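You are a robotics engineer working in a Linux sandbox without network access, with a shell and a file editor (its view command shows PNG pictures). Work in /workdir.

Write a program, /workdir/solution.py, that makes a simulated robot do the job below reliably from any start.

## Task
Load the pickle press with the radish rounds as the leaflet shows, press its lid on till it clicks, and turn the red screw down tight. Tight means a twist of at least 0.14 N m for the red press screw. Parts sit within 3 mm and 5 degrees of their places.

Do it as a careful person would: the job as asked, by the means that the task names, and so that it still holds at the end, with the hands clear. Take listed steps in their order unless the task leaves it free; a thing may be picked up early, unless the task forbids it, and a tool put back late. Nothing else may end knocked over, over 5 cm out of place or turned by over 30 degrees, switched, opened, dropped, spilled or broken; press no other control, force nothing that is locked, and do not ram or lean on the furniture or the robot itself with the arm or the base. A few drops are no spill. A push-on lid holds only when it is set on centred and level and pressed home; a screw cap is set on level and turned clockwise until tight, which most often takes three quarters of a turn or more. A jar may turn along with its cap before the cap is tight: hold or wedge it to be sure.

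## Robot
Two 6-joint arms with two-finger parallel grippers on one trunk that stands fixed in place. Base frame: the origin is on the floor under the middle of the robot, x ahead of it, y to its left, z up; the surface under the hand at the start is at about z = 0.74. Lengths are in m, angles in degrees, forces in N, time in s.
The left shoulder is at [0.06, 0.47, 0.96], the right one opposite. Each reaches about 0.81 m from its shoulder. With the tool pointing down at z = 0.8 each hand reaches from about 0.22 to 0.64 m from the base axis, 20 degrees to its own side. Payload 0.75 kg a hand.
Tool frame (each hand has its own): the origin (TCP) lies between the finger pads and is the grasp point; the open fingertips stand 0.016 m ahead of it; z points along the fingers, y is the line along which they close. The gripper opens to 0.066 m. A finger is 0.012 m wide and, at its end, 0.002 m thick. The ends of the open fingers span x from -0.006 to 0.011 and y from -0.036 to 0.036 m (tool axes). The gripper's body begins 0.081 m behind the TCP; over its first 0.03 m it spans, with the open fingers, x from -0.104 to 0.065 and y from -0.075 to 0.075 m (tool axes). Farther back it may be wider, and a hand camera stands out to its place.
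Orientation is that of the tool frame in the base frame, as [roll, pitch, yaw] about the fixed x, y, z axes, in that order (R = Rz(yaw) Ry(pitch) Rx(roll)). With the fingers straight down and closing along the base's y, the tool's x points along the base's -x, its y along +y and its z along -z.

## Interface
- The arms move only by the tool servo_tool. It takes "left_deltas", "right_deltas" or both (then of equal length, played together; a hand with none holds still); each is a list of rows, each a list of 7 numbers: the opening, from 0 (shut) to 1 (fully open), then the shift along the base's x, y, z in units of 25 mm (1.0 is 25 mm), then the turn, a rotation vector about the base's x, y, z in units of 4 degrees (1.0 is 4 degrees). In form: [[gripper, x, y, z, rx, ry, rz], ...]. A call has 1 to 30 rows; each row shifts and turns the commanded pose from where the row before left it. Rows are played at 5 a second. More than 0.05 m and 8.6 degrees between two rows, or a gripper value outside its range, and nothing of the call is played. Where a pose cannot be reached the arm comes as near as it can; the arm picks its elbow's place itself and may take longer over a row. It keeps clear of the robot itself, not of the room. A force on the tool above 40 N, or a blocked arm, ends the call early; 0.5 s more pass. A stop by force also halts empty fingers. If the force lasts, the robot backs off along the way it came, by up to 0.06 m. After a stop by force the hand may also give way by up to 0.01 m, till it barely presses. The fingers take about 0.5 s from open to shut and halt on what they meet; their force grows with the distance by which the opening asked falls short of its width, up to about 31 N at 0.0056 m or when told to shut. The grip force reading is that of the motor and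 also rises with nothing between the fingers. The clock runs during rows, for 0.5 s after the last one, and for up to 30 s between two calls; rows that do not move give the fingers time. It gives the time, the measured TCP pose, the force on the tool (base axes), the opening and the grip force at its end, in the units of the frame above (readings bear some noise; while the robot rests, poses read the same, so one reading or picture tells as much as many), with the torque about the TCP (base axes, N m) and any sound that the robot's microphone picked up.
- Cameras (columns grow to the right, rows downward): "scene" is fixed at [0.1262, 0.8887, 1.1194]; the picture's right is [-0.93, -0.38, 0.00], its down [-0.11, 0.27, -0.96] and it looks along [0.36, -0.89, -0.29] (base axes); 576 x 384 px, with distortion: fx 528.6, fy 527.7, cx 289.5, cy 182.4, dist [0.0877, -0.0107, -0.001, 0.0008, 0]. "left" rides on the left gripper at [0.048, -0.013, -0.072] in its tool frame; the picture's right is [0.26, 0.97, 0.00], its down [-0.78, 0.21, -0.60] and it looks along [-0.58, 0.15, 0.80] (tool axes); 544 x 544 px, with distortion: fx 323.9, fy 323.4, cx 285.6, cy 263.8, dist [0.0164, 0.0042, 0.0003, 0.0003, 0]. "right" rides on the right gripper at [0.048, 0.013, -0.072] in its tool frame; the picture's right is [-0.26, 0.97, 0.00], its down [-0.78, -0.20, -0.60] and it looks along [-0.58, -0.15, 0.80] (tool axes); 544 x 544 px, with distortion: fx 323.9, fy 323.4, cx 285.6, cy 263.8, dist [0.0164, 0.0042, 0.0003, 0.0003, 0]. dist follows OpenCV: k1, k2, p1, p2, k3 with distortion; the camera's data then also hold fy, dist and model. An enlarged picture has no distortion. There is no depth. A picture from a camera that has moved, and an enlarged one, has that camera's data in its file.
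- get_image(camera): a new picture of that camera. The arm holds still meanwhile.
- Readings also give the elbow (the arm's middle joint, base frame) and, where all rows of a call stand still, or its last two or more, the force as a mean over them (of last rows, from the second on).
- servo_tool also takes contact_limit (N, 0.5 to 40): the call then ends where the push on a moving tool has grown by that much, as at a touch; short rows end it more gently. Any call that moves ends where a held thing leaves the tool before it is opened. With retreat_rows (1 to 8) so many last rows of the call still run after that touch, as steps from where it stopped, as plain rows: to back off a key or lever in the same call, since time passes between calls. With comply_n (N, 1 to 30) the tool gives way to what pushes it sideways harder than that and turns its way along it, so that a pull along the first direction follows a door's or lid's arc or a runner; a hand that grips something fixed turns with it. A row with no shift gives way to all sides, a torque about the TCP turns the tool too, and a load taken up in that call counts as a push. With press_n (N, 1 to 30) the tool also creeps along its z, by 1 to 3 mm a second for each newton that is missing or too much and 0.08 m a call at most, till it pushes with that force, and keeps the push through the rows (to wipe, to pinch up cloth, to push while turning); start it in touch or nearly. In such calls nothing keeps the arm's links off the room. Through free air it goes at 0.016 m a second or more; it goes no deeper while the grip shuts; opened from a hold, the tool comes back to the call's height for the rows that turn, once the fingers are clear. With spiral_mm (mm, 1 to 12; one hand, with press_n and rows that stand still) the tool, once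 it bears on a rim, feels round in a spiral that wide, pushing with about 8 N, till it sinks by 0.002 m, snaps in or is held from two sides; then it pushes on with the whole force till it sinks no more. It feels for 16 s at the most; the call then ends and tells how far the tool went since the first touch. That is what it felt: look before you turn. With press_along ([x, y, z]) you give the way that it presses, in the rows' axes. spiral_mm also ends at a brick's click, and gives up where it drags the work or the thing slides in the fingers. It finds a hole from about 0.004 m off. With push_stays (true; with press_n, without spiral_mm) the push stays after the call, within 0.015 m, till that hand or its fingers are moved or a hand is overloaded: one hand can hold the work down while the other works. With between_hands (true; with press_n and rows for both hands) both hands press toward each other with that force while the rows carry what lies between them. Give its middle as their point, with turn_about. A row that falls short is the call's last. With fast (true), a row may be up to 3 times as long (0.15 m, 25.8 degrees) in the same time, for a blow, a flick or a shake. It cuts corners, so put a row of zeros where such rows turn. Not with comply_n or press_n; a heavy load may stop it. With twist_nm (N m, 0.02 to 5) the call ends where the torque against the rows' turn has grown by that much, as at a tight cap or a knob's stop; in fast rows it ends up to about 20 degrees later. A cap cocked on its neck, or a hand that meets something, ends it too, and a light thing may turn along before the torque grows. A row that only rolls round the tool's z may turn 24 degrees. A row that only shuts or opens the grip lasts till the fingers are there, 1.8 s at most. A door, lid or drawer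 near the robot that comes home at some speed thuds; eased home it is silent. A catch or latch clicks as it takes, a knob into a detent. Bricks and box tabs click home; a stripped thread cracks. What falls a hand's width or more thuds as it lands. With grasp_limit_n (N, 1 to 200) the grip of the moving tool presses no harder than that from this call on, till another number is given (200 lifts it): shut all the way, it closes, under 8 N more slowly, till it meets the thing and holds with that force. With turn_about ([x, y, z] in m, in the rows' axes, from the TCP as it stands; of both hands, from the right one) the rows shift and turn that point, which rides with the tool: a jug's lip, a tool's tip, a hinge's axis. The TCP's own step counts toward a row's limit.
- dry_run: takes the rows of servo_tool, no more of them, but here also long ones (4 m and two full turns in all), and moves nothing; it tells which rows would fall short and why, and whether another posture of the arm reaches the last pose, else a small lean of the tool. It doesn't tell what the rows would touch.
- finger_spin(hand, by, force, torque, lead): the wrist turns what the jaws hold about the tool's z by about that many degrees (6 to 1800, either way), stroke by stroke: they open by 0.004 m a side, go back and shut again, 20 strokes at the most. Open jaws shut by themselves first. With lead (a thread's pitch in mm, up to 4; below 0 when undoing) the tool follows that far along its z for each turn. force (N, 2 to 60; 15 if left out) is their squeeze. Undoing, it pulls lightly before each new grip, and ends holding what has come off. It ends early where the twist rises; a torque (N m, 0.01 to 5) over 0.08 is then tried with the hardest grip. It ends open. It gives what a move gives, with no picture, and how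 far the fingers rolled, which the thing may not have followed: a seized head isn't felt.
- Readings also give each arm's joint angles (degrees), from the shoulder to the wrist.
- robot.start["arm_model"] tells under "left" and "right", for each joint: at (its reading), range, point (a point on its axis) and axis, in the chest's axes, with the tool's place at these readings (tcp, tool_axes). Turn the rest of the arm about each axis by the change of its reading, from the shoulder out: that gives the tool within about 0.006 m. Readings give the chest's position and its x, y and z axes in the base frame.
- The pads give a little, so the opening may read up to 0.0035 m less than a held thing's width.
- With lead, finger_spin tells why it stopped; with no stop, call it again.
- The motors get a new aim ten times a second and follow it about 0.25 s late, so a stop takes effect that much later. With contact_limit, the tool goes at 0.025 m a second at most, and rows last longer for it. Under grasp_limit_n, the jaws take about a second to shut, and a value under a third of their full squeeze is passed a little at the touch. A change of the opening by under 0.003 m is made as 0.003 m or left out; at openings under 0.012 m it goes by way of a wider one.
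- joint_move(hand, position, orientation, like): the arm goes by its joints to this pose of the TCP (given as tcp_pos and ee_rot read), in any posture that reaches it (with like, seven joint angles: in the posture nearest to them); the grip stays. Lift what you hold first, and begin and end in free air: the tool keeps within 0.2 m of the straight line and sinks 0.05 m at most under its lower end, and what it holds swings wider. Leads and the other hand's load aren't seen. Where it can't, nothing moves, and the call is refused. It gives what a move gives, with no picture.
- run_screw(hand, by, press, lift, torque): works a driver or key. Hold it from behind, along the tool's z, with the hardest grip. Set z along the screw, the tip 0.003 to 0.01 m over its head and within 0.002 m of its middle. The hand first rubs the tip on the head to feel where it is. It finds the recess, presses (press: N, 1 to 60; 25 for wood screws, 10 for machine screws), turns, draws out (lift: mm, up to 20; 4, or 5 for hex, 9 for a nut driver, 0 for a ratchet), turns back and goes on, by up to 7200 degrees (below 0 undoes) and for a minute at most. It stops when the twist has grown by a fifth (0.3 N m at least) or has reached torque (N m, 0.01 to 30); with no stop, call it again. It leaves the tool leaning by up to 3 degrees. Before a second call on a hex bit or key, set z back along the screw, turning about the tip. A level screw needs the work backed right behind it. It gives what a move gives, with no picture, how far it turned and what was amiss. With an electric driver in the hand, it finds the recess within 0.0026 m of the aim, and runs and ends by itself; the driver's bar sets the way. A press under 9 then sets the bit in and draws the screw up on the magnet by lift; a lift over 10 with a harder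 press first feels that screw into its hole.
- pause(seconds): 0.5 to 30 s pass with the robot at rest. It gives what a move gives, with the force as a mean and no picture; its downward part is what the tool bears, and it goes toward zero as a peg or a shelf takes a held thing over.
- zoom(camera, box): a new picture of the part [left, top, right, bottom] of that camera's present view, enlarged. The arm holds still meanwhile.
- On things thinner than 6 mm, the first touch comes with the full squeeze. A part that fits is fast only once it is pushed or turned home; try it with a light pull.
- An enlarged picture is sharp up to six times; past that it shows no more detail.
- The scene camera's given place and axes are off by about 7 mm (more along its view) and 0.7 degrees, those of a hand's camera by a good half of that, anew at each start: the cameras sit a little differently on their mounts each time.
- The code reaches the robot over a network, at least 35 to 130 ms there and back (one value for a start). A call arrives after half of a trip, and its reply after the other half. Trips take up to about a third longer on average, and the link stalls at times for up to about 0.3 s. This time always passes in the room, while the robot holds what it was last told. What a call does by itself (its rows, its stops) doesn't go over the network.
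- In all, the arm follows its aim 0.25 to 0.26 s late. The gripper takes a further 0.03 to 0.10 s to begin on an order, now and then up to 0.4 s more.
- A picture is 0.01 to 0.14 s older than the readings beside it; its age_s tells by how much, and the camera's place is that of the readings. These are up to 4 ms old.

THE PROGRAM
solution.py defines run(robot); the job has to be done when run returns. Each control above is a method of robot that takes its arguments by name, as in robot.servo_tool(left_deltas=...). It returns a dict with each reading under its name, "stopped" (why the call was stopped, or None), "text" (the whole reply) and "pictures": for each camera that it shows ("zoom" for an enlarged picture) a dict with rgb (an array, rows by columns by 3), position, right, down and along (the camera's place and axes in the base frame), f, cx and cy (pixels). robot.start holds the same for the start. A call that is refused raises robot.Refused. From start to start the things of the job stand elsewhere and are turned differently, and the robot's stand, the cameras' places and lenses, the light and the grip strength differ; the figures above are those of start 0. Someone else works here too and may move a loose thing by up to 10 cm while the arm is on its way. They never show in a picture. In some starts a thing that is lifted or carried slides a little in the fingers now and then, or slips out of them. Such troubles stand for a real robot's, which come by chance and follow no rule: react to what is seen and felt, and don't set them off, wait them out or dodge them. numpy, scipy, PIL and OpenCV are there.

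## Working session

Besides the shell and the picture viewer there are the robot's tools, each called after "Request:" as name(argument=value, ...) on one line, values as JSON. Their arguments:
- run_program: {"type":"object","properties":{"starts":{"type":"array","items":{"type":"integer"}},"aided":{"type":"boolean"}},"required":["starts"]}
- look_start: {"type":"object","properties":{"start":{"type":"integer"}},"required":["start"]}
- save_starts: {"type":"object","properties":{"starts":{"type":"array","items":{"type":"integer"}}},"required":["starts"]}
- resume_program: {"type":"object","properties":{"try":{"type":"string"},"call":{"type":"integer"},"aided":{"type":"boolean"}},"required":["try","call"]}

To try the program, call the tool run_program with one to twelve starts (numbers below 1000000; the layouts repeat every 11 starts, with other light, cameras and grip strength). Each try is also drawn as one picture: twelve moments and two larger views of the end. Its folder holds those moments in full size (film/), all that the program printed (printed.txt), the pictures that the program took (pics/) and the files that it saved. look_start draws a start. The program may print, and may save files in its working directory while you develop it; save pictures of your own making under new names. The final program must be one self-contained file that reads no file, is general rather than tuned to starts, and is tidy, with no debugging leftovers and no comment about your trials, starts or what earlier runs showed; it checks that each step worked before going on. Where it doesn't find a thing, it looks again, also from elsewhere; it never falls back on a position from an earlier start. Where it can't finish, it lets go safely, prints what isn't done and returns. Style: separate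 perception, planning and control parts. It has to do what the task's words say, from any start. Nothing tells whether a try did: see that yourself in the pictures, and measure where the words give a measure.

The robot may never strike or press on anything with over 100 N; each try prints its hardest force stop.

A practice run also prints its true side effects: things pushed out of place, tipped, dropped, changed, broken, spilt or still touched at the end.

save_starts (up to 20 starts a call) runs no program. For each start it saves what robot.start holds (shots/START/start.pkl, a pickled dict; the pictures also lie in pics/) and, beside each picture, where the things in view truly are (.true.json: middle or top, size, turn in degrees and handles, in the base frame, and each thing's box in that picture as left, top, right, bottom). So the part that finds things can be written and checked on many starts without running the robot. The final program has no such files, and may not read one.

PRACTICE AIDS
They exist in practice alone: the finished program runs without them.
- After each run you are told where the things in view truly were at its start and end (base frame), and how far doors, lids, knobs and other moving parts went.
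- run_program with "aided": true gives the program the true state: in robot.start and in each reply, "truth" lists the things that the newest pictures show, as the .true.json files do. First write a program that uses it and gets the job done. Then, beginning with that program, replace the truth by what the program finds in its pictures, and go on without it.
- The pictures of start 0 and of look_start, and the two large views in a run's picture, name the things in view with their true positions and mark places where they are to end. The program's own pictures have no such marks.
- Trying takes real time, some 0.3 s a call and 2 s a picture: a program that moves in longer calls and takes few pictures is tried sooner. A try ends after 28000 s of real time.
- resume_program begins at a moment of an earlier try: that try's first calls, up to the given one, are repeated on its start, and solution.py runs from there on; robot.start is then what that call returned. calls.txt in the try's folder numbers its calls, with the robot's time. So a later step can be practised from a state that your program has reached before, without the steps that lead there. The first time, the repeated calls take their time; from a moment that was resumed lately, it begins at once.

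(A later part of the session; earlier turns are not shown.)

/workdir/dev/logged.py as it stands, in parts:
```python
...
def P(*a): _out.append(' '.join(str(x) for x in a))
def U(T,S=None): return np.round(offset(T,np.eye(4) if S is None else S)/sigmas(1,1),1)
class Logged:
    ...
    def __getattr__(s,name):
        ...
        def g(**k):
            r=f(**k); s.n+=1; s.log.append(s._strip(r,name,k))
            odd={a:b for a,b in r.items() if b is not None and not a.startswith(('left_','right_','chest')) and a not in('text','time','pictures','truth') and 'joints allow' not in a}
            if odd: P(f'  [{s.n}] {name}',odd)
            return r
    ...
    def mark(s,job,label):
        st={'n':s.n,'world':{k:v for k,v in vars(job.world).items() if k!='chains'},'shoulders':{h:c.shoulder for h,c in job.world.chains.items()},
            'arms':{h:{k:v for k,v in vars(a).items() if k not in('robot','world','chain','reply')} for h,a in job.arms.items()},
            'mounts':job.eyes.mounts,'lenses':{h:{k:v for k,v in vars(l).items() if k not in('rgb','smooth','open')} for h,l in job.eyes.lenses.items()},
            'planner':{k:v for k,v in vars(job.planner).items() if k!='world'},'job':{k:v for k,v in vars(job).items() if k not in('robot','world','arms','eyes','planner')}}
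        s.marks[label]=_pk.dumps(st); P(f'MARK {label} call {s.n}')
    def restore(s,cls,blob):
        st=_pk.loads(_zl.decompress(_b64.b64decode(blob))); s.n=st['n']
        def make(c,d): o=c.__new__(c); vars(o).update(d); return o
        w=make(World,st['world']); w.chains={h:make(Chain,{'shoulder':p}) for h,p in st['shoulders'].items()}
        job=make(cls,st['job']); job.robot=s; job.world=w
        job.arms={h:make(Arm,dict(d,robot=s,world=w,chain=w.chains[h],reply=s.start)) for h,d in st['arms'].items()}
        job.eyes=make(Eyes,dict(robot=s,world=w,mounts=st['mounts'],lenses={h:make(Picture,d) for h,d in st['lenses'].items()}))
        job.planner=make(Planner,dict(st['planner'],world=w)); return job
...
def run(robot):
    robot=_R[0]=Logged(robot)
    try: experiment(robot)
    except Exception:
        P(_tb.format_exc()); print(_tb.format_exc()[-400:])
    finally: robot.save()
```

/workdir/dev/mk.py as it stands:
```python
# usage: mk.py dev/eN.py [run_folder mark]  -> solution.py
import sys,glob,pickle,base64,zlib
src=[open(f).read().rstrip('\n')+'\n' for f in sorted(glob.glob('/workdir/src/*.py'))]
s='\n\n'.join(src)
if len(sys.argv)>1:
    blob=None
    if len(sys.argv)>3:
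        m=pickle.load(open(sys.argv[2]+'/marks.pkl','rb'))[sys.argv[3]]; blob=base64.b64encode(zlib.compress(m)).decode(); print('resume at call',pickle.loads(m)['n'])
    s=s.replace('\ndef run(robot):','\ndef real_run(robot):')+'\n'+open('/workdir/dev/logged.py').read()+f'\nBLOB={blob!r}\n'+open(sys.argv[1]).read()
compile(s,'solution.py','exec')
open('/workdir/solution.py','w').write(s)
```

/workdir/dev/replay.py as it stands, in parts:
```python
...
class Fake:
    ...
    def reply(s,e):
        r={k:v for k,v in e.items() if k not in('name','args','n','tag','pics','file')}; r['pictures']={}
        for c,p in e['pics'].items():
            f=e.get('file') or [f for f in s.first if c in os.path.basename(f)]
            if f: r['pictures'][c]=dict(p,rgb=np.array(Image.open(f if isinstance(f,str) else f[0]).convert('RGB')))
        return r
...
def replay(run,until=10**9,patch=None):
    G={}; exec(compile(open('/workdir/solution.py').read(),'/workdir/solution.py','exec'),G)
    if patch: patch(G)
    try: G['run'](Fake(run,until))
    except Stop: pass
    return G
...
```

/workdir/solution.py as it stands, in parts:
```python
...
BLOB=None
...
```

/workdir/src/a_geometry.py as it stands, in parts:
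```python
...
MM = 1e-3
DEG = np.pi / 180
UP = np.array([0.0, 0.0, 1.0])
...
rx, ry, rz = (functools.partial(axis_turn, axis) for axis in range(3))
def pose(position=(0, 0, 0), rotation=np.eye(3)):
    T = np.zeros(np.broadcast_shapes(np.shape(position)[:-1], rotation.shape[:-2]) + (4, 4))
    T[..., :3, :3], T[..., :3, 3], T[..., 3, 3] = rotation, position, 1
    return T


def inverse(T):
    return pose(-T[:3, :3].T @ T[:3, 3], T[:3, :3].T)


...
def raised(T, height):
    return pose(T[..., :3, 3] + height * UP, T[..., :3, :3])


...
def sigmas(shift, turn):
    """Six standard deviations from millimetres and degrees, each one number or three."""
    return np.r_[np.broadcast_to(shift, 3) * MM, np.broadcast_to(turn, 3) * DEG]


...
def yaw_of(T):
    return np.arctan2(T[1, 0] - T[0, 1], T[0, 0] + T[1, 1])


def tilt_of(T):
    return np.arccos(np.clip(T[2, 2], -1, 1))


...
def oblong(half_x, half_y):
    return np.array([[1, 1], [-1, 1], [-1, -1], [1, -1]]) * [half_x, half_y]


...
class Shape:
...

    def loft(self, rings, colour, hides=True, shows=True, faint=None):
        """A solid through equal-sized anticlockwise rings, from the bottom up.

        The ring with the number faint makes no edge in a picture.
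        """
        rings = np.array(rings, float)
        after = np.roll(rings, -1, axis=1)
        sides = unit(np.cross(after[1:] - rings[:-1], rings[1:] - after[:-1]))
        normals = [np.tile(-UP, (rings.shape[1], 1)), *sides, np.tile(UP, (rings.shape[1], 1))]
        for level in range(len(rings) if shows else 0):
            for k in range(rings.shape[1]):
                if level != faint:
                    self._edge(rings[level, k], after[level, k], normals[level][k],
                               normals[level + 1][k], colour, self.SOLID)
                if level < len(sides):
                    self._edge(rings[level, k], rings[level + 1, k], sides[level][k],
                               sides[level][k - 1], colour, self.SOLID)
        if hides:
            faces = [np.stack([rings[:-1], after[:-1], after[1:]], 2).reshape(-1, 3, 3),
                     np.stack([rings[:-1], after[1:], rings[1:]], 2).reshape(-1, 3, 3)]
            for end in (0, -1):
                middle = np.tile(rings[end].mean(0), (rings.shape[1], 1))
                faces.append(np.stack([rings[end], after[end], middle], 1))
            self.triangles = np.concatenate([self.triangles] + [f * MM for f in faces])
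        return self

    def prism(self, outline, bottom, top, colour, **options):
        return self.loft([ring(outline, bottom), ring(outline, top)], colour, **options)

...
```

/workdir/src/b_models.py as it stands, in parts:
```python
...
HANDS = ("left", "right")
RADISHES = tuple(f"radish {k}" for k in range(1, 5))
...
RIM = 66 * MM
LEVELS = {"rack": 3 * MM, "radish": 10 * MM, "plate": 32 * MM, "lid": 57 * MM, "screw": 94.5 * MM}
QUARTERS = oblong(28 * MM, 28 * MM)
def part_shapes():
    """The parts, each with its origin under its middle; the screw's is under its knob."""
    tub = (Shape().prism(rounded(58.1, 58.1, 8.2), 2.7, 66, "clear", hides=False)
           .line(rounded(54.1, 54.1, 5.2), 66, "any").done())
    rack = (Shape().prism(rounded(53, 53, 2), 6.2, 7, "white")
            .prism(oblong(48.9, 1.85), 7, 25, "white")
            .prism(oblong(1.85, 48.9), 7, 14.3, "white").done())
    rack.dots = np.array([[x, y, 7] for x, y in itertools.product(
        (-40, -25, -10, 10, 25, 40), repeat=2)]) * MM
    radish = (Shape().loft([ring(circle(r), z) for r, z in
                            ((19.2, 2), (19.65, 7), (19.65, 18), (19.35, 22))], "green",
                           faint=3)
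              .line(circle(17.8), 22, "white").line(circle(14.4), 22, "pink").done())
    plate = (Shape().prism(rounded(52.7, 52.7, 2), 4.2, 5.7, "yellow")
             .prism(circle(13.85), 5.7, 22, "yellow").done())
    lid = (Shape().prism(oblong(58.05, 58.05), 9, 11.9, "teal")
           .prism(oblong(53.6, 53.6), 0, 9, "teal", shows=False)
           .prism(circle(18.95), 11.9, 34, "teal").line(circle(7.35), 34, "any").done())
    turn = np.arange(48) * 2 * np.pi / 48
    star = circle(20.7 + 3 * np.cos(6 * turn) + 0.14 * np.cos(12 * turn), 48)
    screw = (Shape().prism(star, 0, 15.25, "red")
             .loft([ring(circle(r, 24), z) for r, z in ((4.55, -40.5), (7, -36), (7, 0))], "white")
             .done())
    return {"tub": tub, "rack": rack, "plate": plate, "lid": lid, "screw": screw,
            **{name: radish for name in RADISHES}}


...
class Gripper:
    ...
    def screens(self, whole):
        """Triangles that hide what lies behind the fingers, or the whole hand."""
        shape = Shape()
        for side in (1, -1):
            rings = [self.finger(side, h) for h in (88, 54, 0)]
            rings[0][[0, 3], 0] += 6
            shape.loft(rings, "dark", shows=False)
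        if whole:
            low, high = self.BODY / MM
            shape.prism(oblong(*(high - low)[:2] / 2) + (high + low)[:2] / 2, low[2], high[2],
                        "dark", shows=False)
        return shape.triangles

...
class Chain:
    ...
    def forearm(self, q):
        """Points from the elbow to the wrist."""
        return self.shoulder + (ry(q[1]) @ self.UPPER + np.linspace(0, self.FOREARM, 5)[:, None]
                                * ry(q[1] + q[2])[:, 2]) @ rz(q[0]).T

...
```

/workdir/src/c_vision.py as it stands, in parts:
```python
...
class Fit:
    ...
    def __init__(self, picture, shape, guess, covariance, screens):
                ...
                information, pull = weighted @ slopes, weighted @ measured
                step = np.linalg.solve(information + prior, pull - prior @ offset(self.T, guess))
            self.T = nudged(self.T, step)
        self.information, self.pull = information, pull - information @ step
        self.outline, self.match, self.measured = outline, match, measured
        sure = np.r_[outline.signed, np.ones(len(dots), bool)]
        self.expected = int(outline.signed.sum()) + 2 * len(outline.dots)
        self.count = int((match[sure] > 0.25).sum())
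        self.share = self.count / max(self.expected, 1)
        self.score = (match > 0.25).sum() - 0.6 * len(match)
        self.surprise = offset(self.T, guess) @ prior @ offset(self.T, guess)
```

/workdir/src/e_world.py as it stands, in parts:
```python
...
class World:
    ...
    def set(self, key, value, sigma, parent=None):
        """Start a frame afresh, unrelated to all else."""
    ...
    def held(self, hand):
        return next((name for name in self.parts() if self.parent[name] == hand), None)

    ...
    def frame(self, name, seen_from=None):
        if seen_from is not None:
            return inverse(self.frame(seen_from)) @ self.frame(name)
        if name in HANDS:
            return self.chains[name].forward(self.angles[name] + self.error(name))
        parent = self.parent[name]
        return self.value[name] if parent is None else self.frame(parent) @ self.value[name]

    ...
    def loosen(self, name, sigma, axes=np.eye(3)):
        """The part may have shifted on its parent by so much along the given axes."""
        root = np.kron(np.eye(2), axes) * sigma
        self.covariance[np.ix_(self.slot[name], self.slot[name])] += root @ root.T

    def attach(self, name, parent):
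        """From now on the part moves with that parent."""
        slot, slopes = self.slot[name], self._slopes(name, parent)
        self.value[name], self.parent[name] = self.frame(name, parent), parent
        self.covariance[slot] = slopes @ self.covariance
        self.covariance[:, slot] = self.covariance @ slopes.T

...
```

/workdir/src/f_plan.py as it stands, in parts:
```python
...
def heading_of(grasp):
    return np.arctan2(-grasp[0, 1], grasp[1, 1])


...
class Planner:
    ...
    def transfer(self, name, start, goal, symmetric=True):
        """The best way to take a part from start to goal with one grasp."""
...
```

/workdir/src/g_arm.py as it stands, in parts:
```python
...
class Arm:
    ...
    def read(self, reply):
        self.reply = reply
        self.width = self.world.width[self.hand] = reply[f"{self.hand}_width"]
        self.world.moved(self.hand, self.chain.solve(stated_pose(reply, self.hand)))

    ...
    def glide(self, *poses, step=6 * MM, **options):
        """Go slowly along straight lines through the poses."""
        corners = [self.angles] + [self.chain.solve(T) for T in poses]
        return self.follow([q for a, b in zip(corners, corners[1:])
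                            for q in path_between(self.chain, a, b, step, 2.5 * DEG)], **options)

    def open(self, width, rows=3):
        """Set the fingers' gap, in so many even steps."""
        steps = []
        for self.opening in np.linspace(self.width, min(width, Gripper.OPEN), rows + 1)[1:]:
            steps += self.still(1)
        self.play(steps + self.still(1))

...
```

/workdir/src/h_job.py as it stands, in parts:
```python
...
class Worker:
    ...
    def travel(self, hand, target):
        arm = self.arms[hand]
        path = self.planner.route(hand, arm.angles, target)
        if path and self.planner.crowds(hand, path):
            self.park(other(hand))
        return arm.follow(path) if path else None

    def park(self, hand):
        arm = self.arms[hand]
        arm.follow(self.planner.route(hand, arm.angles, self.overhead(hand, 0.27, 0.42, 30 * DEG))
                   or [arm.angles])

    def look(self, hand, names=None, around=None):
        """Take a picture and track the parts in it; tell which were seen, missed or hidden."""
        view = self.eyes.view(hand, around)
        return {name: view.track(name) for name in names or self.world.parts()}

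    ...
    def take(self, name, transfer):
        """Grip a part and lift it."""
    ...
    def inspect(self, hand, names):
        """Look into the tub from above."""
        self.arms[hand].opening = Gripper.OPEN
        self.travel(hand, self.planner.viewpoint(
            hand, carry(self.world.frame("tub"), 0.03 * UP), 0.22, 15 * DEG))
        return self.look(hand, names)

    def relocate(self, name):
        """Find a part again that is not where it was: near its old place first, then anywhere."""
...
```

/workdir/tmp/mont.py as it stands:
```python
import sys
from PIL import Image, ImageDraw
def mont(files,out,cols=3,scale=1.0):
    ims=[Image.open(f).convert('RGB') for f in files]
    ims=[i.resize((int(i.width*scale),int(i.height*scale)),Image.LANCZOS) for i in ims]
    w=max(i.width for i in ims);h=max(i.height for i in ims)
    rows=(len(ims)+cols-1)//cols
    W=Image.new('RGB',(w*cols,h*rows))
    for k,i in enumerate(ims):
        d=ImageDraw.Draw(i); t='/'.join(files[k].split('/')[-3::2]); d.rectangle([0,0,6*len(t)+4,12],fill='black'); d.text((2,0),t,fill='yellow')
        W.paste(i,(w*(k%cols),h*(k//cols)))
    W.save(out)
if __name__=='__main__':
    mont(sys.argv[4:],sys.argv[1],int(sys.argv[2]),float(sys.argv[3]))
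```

```bash
cd /workdir && cut -c1-200 runs/011_start0/out.txt
```

```text
  [3] get_image {'taken': ''}
  [4] get_image {'taken': ''}
  [6] get_image {'taken': ''}
  [8] get_image {'taken': ''}
    [8] left sees rack: True 116/116 s=1 [ 2.1  2.8  0.2 -0.  -0.   0.2]
    [8] left sees plate: True 89/89 s=0 [-0.2 -0.1  0.5 -0.  -0.1  0.1]
    [8] left sees lid: True 65/65 s=1 [-0.2  0.4  0.6  0.  -0.1  0.1]
    [8] left sees screw: True 27/28 s=0 [ 0.1  0.4  1.4  0.1 -0.4  0.6]
  [10] get_image {'taken': ''}
    [10] left sees tub: True 62/83 s=1 [-1.5  0.7 -0.6 -0.1 -0.  -0. ]
    [10] left sees lid: True 107/107 s=0 [ 0.3  0.1  0.3 -0.  -0.1  0.1]
    [10] left sees screw: True 38/39 s=0 [-0.1 -0.   0.2 -0.2  0.1  0. ]
    [10] left sees radish 2: True 47/47 s=1 [-0.2  0.   0.7  1.3  0.2  0.1]
  [12] get_image {'taken': ''}
    [12] right sees tub: True 17/17 s=0 [-18.4  -1.6  17.9   0.1  -2.2   0.1]
    [12] right sees rack: True 61/61 s=8 [-3.   3.3 -6.6  2.7  1.   0.2]
    [12] right sees radish 3: True 30/30 s=3 [-0.3  1.8 -2.6 -2.3  0.4  0.1]
  [15] get_image {'taken': ''}
    [15] right sees tub: True 58/58 s=6 [ 0.6 -7.2  3.9 -0.7 -1.1 -0.2]
    [15] right sees rack: True 50/50 s=0 [ 0.4 -0.1  0.1 -0.  -0.1  0.1]
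    [15] right sees radish 1: True 61/62 s=4 [ 0.6  2.  -5.9  0.2  0.4  0.3]
    [15] right sees radish 2: True 34/34 s=0 [ 0.1 -0.2  0.4  0.1  0.6  0.4]
    [15] right sees radish 3: True 40/41 s=0 [-0.   0.1 -0.3 -0.6 -0.3 -0.2]
    [15] right sees radish 4: True 70/70 s=8 [-0.1  1.9 -4.8  0.8 -0.1  0.1]
  [17] get_image {'taken': ''}
    [17] right sees tub: True 23/23 s=0 [-0.7 -0.8 -0.   0.1 -0.  -0.1]
    [17] right sees radish 2: True 62/62 s=1 [-0.2 -0.2  0.1  1.   0.4  0.3]
    [17] right sees radish 3: True 24/24 s=1 [-0.1  0.3  0.2  0.4 -0.2 -0.2]
[('tub', array([444.6,  85. , 740. ,  -0. ,  -0. ,   0.2])), ('rack', array([312.8,  96.7, 740. ,   0. ,  -0. ,  92.8])), ('plate', array([315.4, 223.3, 740. ,   0. ,  -0. ,   2.5])), ('lid', array([4
MARK surveyed call 17
plan rack 8.267714150886427e-07 left 180.0 0.0
  [20] get_image {'taken': ''}
    [20] left sees tub: True 42/42 s=1 [ 0.7  1.3 -0.5 -0.2  0.2 -0.1]
    [20] left sees rack: True 172/172 s=5 [ 1.2 -0.2  1.5  0.4 -0.1 -0.1]
    [20] left sees radish 4: True 53/53 s=4 [ 0.9 -1.8  2.5 -0.2 -0.3 -0.3]
  [22] get_image {'taken': ''}
    [22] left sees rack: True 141/141 s=3 [ 0.7 -0.1  0.3  0.  -0.  -0. ]
  [25] get_image {'taken': ''}
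    [25] left sees rack: True 105/130 s=2 [-1.5 -0.7 -1.  -0.2  0.  -0.1]
took True 0.003 30.8 [ 0.2  0.   0.4  0.3 -0.2 -0.2]
  [27] get_image {'taken': ''}
    [27] left sees rack: True 115/131 s=0 [-0.1 -0.  -0.   0.1 -0.3 -0.2]
  [29] zoom {'2.99 times; it has an f, cx and cy of its own': ''}
    [29] right sees tub: True 162/162 s=6 [ 2.3  0.9 -0.4  0.3 -0.2 -0.2]
    [29] right sees rack: False 82/164 s=3 [ 0.2 -0.   2.1 -0.  -0.2  0.1]
miss [ 2.4  0.3 -2.3  0.2  0.8 -0.2]
  [31] zoom {'3.00 times; it has an f, cx and cy of its own': ''}
    [31] right sees tub: True 152/152 s=2 [-0.   0.1 -0.1  0.1 -0.1 -0.1]
    [31] right sees rack: False 60/142 s=5 [-0.3 -0.7  2.1  0.  -0.   0.3]
  [32] get_image {'taken': ''}
    [32] left sees rack: True 103/130 s=1 [-0.1 -0.  -0.1  0.1 -0.2 -0.1]
    [32] left sees tub: True 24/24 s=1 [ 0.4  1.3 -0.1 -0.1  0.1  0. ]
miss0 [ 0.3 -2.1  0.4  0.2  0.7 -0.3]
MARK rack hover call 32
k 1 miss [-0.1 -1.   0.8 -0.1  0.1  0. ] [2.3, -2.0, 2.4]
  [34] get_image {'taken': ''}
    [34] left sees rack: True 109/130 s=0 [-0. -0.  0.  0. -0. -0.]
  [35] zoom {'3.01 times; it has an f, cx and cy of its own': ''}
    [35] right sees tub: True 162/162 s=1 [-0.1  0.1 -0.3  0.1 -0.   0. ]
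    [35] right sees rack: False 41/138 s=7 [ 0.4 -0.3 -0.6  0.4 -0.2  0.5]
  rel [ 3.3 -4.4 65.2 -5.8 -5.5  0.1]
k 2 miss [-0.1 -1.4 -0.8 -0.2  0.   0. ] [11.2, -9.9, -3.8]
  [37] get_image {'taken': ''}
    [37] left sees rack: True 101/132 s=0 [ 0.  -0.  -0.   0.1  0.1  0. ]
  [38] zoom {'3.00 times; it has an f, cx and cy of its own': ''}
    [38] right sees tub: True 161/161 s=1 [-0.   0.1 -0.2  0.1 -0.   0. ]
    [38] right sees rack: False 37/139 s=4 [ 0.5 -0.4 -0.1  0.3 -0.3  0.3]
  rel [-0.3 -0.8 63.6 -5.7 -5.7  0.1]
k 3 miss [-2.  -0.2 -1.4 -0.   0.2  0.1] [-10.3, 10.3, 0.2]
  [40] get_image {'taken': ''}
    [40] left sees rack: False 51/131 s=0 [ 0.   0.  -0.1 -0.   0.1  0. ]
  [41] zoom {'2.99 times; it has an f, cx and cy of its own': ''}
    [41] right sees tub: True 156/156 s=8 [ 1.2 -0.8 -1.1  0.1 -0.1  0.1]
    [41] right sees rack: False 46/119 s=1 [ 0.6 -0.7  0.8 -0.1 -0.2 -0. ]
  rel [-0.4  0.3 55.4 -2.8 -2.7  0.2]
k 4 miss [-1.3 -1.  -1.2 -0.2  0.1  0.1] [-10.1, 11.0, 0.3]
  [43] get_image {'taken': ''}
    [43] left sees rack: False 71/131 s=0 [ 0.   0.  -0.1 -0.1  0.1  0.1]
  [44] zoom {'2.99 times; it has an f, cx and cy of its own': ''}
    [44] right sees tub: True 145/145 s=2 [ 0.1  0.  -0.3  0.   0.1  0.1]
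    [44] right sees rack: False 36/120 s=0 [ 0.5 -0.3  0.6 -0.1 -0.2 -0. ]
  rel [-0.4 -1.5 48.1 -0.2  0.1  0.1]
k 5 miss [-1.4 -0.9  3.3 -0.2 -0.1 -0.3] [0.4, 0.2, 8.3]
  [46] get_image {'taken': ''}
    [46] left sees rack: False 45/129 s=0 [-0.  -0.  -0.2  0.2  0.1 -0.1]
  [47] zoom {'3.01 times; it has an f, cx and cy of its own': ''}
    [47] right sees tub: True 90/90 s=8 [-0.7 -1.1 -1.6 -0.  -0.4  0.2]
    [47] right sees rack: False 18/92 s=1 [ 0.9 -0.6  0.9  0.2  0.3  0.4]
  rel [ 0.6 -0.3  1.6 -0.3 -0.1  0.1]
  [52] get_image {'taken': ''}
    [52] left sees tub: True 106/138 s=0 [ 0.1  0.1 -0.   0.1  0.  -0.1]
    [52] left sees rack: False 75/198 s=0 [ 0.1 -1.   0.3  0.   0.4  0.1]
final [ 0.5 -0.3  1.6 -0.3 -0.1  0.1]
MARK rack done call 52
```

```bash
cd /workdir && export OMP_NUM_THREADS=1; python3 dev/replay.py runs/011_start0 22 25 29 32 35 40 47 46 52; python3 tmp/mont.py tmp/m2.png 4 0.6 runs/010_start0/pics/{007_left,010_left,015_right,019_right,022_right,026_left,028_left,031_zoom}.png
```

```text
replay ends at 53 servo_tool
```

View /workdir/tmp/m.png

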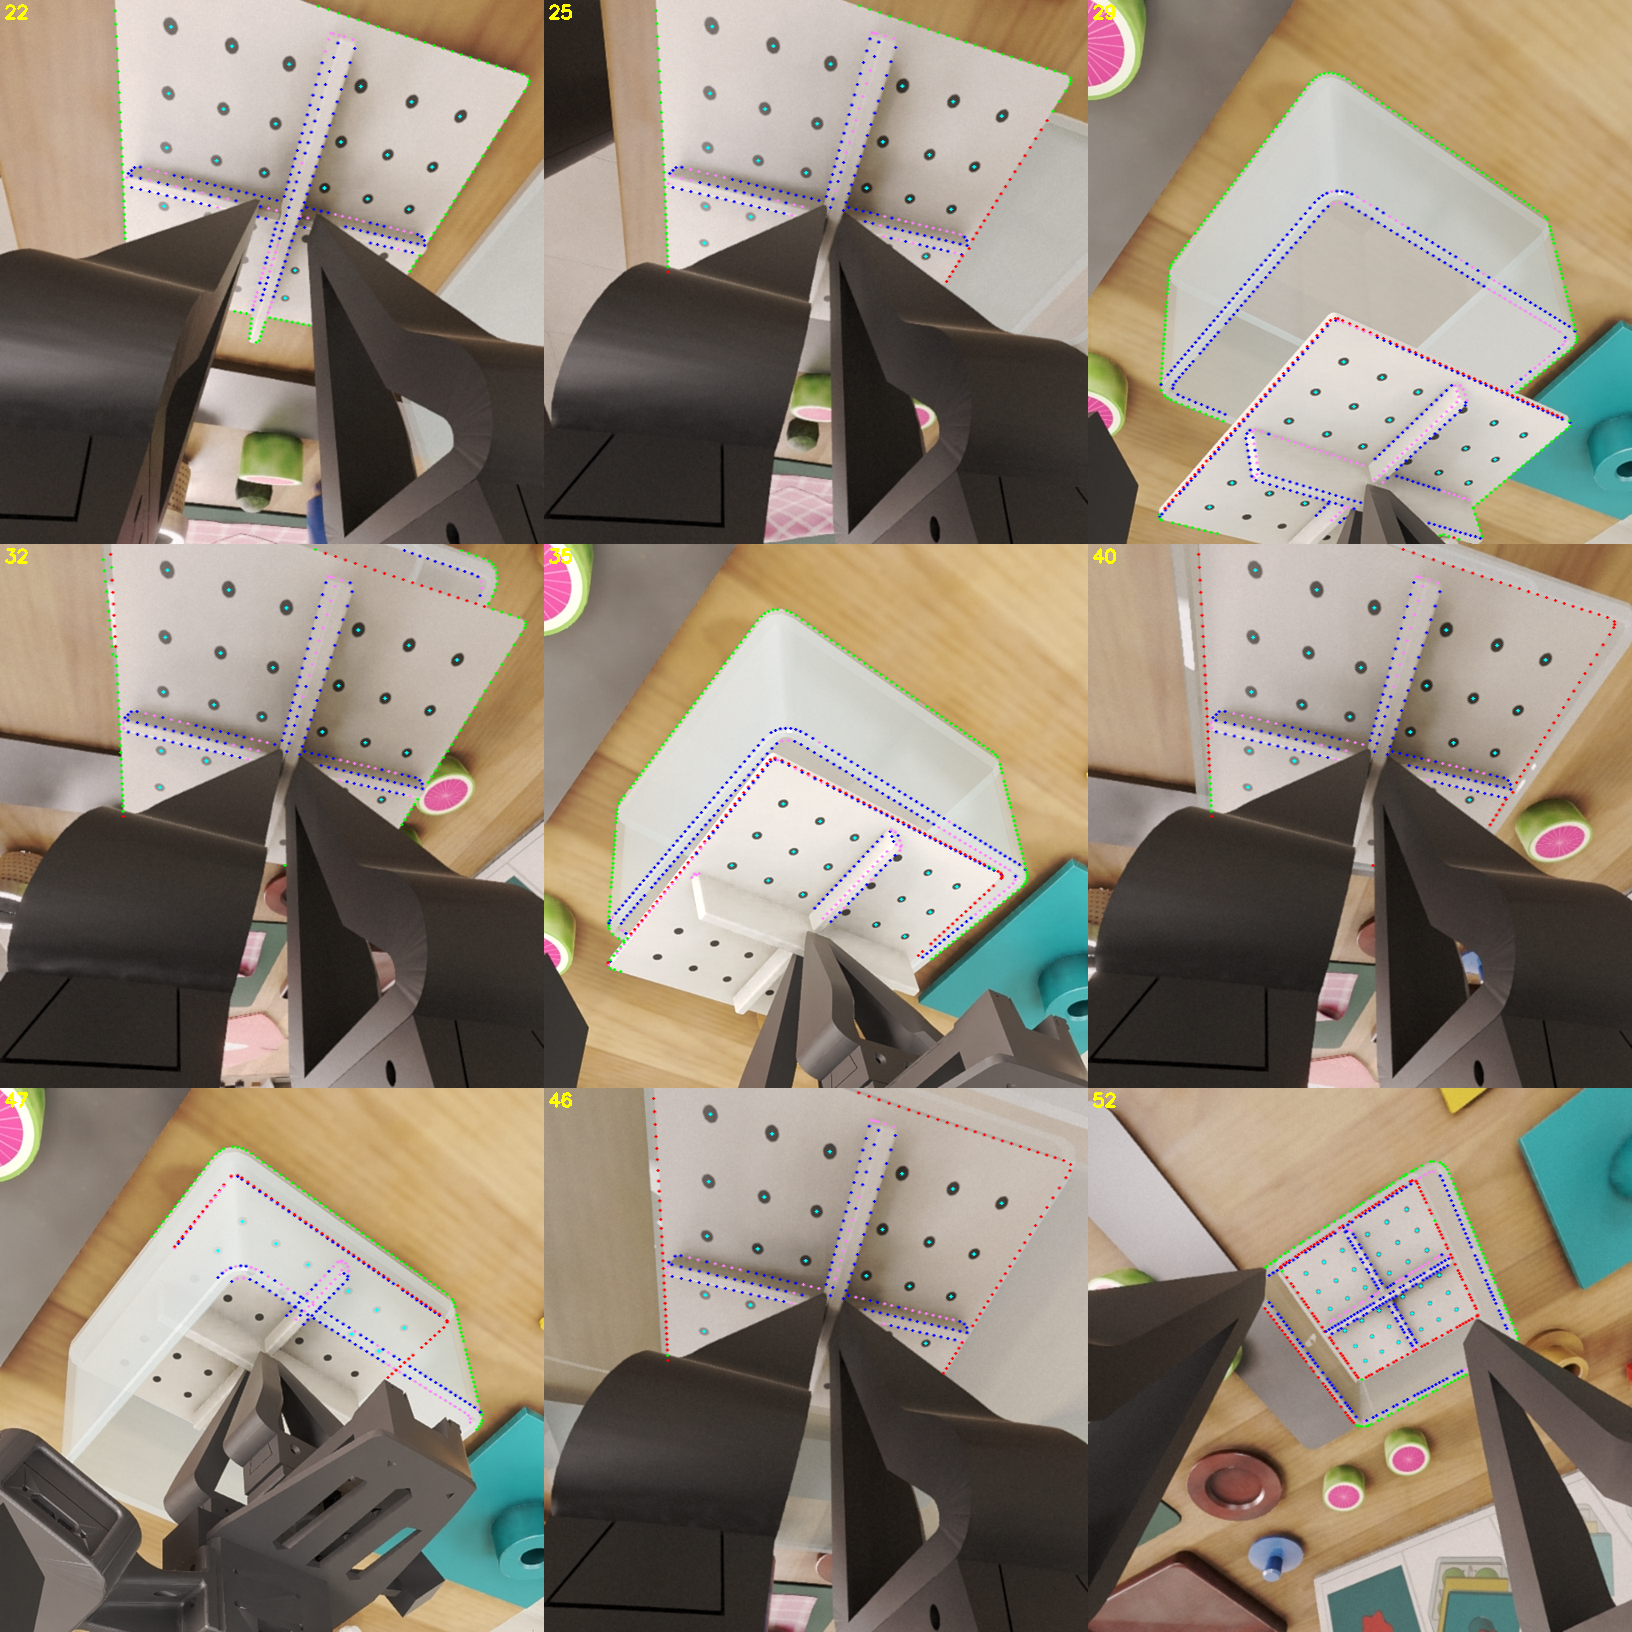

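View /workdir/tmp/m2.png

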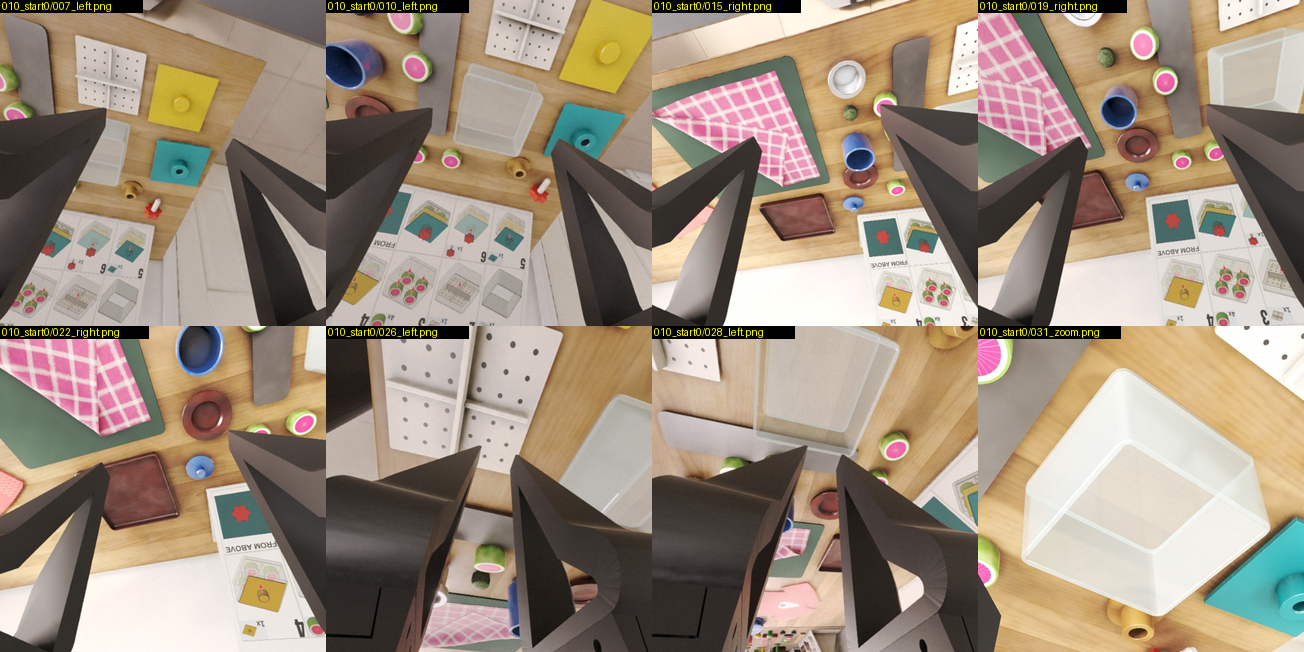

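```bash
cd /workdir
python3 - <<'EOF'
s=open('/workdir/src/a_geometry.py').read()
s=s.replace('''    def loft(self, rings, colour, hides=True, shows=True, faint=None):''','''    def loft(self, rings, colour, closed=True, shows=True, faint=None):''')
a=s.index('        if hides:'); b=s.index('        return self\n',a)
s=s[:a]+'''        faces = [np.stack([rings[:-1], after[:-1], after[1:]], 2).reshape(-1, 3, 3),
                 np.stack([rings[:-1], after[1:], rings[1:]], 2).reshape(-1, 3, 3)]
        for end in (0, -1) if closed else ():
            middle = np.tile(rings[end].mean(0), (rings.shape[1], 1))
            faces.append(np.stack([rings[end], after[end], middle], 1))
        self.triangles = np.concatenate([self.triangles] + [f * MM for f in faces])
'''+s[b:]
open('/workdir/src/a_geometry.py','w').write(s)
s=open('/workdir/src/b_models.py').read()
s=s.replace('hides=False','closed=False')
s=s.replace('''LEVELS = {"rack": 3 * MM, "radish": 10 * MM, "plate": 32 * MM''','''LEVELS = {"rack": 4 * MM, "radish": 11 * MM, "plate": 33 * MM''').replace('"screw": 94.5','"screw": 95.5')
s=s.replace('''            low, high = self.BODY / MM
            shape.prism(oblong(*(high - low)[:2] / 2) + (high + low)[:2] / 2, low[2], high[2],
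                        "dark", shows=False)
''','''            for outline in (oblong(32, 70), oblong(84, 32) - [20, 0]):
                shape.prism(outline, *self.BODY[:, 2] / MM, "dark", shows=False)
''')
open('/workdir/src/b_models.py','w').write(s)
s=open('/workdir/src/c_vision.py').read()
s=s.replace('''        self.share = self.count / max(self.expected, 1)
''','''        self.share = self.count / max(self.expected, 1)
        if len(outline.dots) >= 5:
            self.share = (match[len(rows):] > 0.25).sum() / (2 * len(outline.dots))
''')
open('/workdir/src/c_vision.py','w').write(s)
s=open('/workdir/dev/logged.py').read()
s=s.replace("'truth') and 'joints allow' not in a","'truth','taken') and 'joints allow' not in a and 'times; it has' not in a")
open('/workdir/dev/logged.py','w').write(s)
EOF
cat > dev/e7.py <<'EOF'
def radish(job,name,q):
    w=job.world; R=job.robot; rel=pose([*q,LEVELS['radish']])
    for k in range(3):
        t=job.planner.transfer(name,w.frame(name),w.frame('tub')@rel); hand=t.hand; arm=job.arms[hand]
        P('plan',name,t.cost,hand,heading_of(t.grasp)/DEG,np.arccos(-t.grasp[2,2])/DEG)
        ok=job.take(name,t); P('took',ok,arm.width,arm.reply[hand+'_grip_force'],U(w.frame(hand,name),t.grasp))
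        if ok or w.held(hand): break
        job.relocate(name)
    def seat(): return job.planner.seat(hand,name,w.frame('tub')@rel)
    s=inverse(w.frame('tub'))@seat(); P('lean',tilt_of(s)/DEG)
    def tool(h): return raised(w.frame('tub')@s@w.frame(hand,name),h)
    job.travel(hand,tool(.07)); w.loosen(name,sigmas(.7,1)); job.look(hand); P('miss',U(arm.pose,tool(.07)))
    arm.glide(tool(.05),tool(.022)); job.look(hand); P('miss',U(arm.pose,tool(.022)))
    R.mark(job,name+' hover')
    arm.glide(tool(.012),tool(-.0005),step=3*MM,free=False); w.loosen(name,sigmas(.7,2)); job.look(hand); P('miss',U(arm.pose,tool(0)),'rel',U(w.frame(name,'tub'),s))
    w.attach(name,'tub'); arm.open((39.3+5)*MM); w.loosen(name,sigmas(2,(5,5,0))); job.look(hand); P('opened',arm.width,U(w.frame(name,'tub'),rel))
    arm.glide(raised(arm.pose,.06)); w.set(name,rel,sigmas((2.5,2.5,.5),(1,1,.1)),'tub'); job.look(hand); P('lifted',U(w.frame(name,'tub'),rel),'tub',U(w.frame('tub')))
    R.mark(job,name+' done')
def experiment(R):
    job=R.restore(Worker,BLOB); w=job.world
    w.set('rack',pose(LEVELS['rack']*UP,rz(np.round(yaw_of(w.frame('rack','tub'))/(np.pi/2))*np.pi/2)),sigmas((.7,.7,.3),(.2,.2,.6)),'tub'); job.look('left')
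    todo=list(RADISHES); qs=list(QUARTERS)
    while todo:
        c=[(job.planner.transfer(n,w.frame(n),w.frame('tub')@pose([*q,LEVELS['radish']])).cost,i,j) for i,n in enumerate(todo) for j,q in enumerate(qs)]
        M=np.minimum(np.array(c)[:,0].reshape(len(todo),-1),30); P(M)
        p=min(itertools.permutations(range(len(todo))),key=lambda p:M[range(len(p)),p].sum()); i=int(np.argmax(M[range(len(p)),p]))
        radish(job,todo.pop(i),qs.pop(p[i]))
    job.inspect('left',None); P([(n,U(w.frame(n,'tub'))) for n in RADISHES]); R.mark(job,'loaded')
    for h in HANDS: job.park(h)
EOF
python3 dev/mk.py dev/e7.py runs/011_start0 'rack done'
```

```text
resume at call 52
```

Request:
resume_program(try="011_start0", call=52)

```text
start 0: the program ran to its end; ended at 256 s after 80 calls; force stops 0; side effects: none; picture: runs/012_start0/film.png
truly, at the start (base frame, m): pickle press tub middle [0.442, 0.082, 0.773], turned -90.0 degrees; drain rack middle [0.31, 0.095, 0.753], turned -88.0 degrees; pressure plate middle [0.314, 0.222, 0.751], turned -88.0 degrees; radish round middle [0.35, -0.068, 0.755], turned -105.0 degrees; radish round middle [0.576, 0.023, 0.751], turned 79.0 degrees; radish round middle [0.408, -0.05, 0.759], turned -90.0 degrees; radish round middle [0.58, -0.048, 0.751], turned 79.0 degrees; pickle press lid middle [0.455, 0.261, 0.757], turned -86.0 degrees; red press screw middle [0.598, 0.239, 0.761], turned 84.0 degrees; steel tea infuser middle [0.283, -0.13, 0.762], turned -90.0 degrees; tea ball middle [0.353, -0.13, 0.751], turned -90.0 degrees; radish dish middle [0.395, -0.025, 0.744], turned -90.0 degrees; blue guest cup middle [0.423, -0.13, 0.773], turned -90.0 degrees; wooden saucer middle [0.523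, -0.13, 0.746], turned -90.0 degrees; screw holder middle [0.565, 0.17, 0.755], turned -90.0 degrees; pink napkin middle [0.367, -0.33, 0.746], its own corners [[0.253, -0.239, 0.744], [0.266, -0.483, 0.753], [0.369, -0.256, 0.745], [0.502, -0.224, 0.744]], 66% lying open
truly, at the end (base frame, m): pickle press tub middle [0.438, 0.052, 0.773], turned -90.0 degrees; drain rack middle [0.439, 0.051, 0.756], turned -90.0 degrees; pressure plate middle [0.314, 0.222, 0.751], turned -88.0 degrees; radish round middle [0.404, 0.064, 0.766], turned -72.0 degrees; radish round middle [0.467, 0.034, 0.765], turned 125.0 degrees; radish round middle [0.467, 0.167, 0.751], turned 38.0 degrees; radish round middle [0.393, 0.105, 0.817], turned 122.0 degrees; pickle press lid middle [0.455, 0.261, 0.757], turned -86.0 degrees; red press screw middle [0.598, 0.239, 0.761], turned 84.0 degrees; pink napkin middle [0.367, -0.33, 0.746], its own corners [[0.253, -0.239, 0.744], [0.266, -0.483, 0.753], [0.369, -0.256, 0.745], [0.502, -0.224, 0.744]], 66% lying open; steel tea infuser middle [0.283, -0.13, 0.762], turned -90.0 degrees; tea ball middle [0.353, -0.13, 0.751], turned -90.0 degrees; blue guest cup middle [0.423, -0.13, 0.773], turned -90.0 degrees
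```

```bash
cd /workdir && ls && wc -l src/* dev/*
```

```text
dev
pics
runs
shots
solution.py
src
start0
tmp
    25 src/0_head.py
   171 src/a_geometry.py
   170 src/b_models.py
   234 src/c_vision.py
    69 src/d_search.py
   121 src/e_world.py
   127 src/ee_eyes.py
   203 src/f_plan.py
   110 src/g_arm.py
   136 src/h_job.py
     6 dev/base.py
    57 dev/cal1.py
    65 dev/cal2.py
    40 dev/cal3.py
    19 dev/e1.py
    29 dev/e2.py
    29 dev/e3.py
    25 dev/e4.py
    19 dev/e5.py
    31 dev/e6.py
    29 dev/e7.py
    41 dev/explib.py
    12 dev/io_.py
     7 dev/kin.py
    14 dev/lib.py
    55 dev/logged.py
    11 dev/mk.py
    12 dev/plot.py
    54 dev/replay.py
    27 dev/shapes0.py
    24 dev/t1.py
    62 dev/t2.py
    26 dev/t3.py
  2060 total
```

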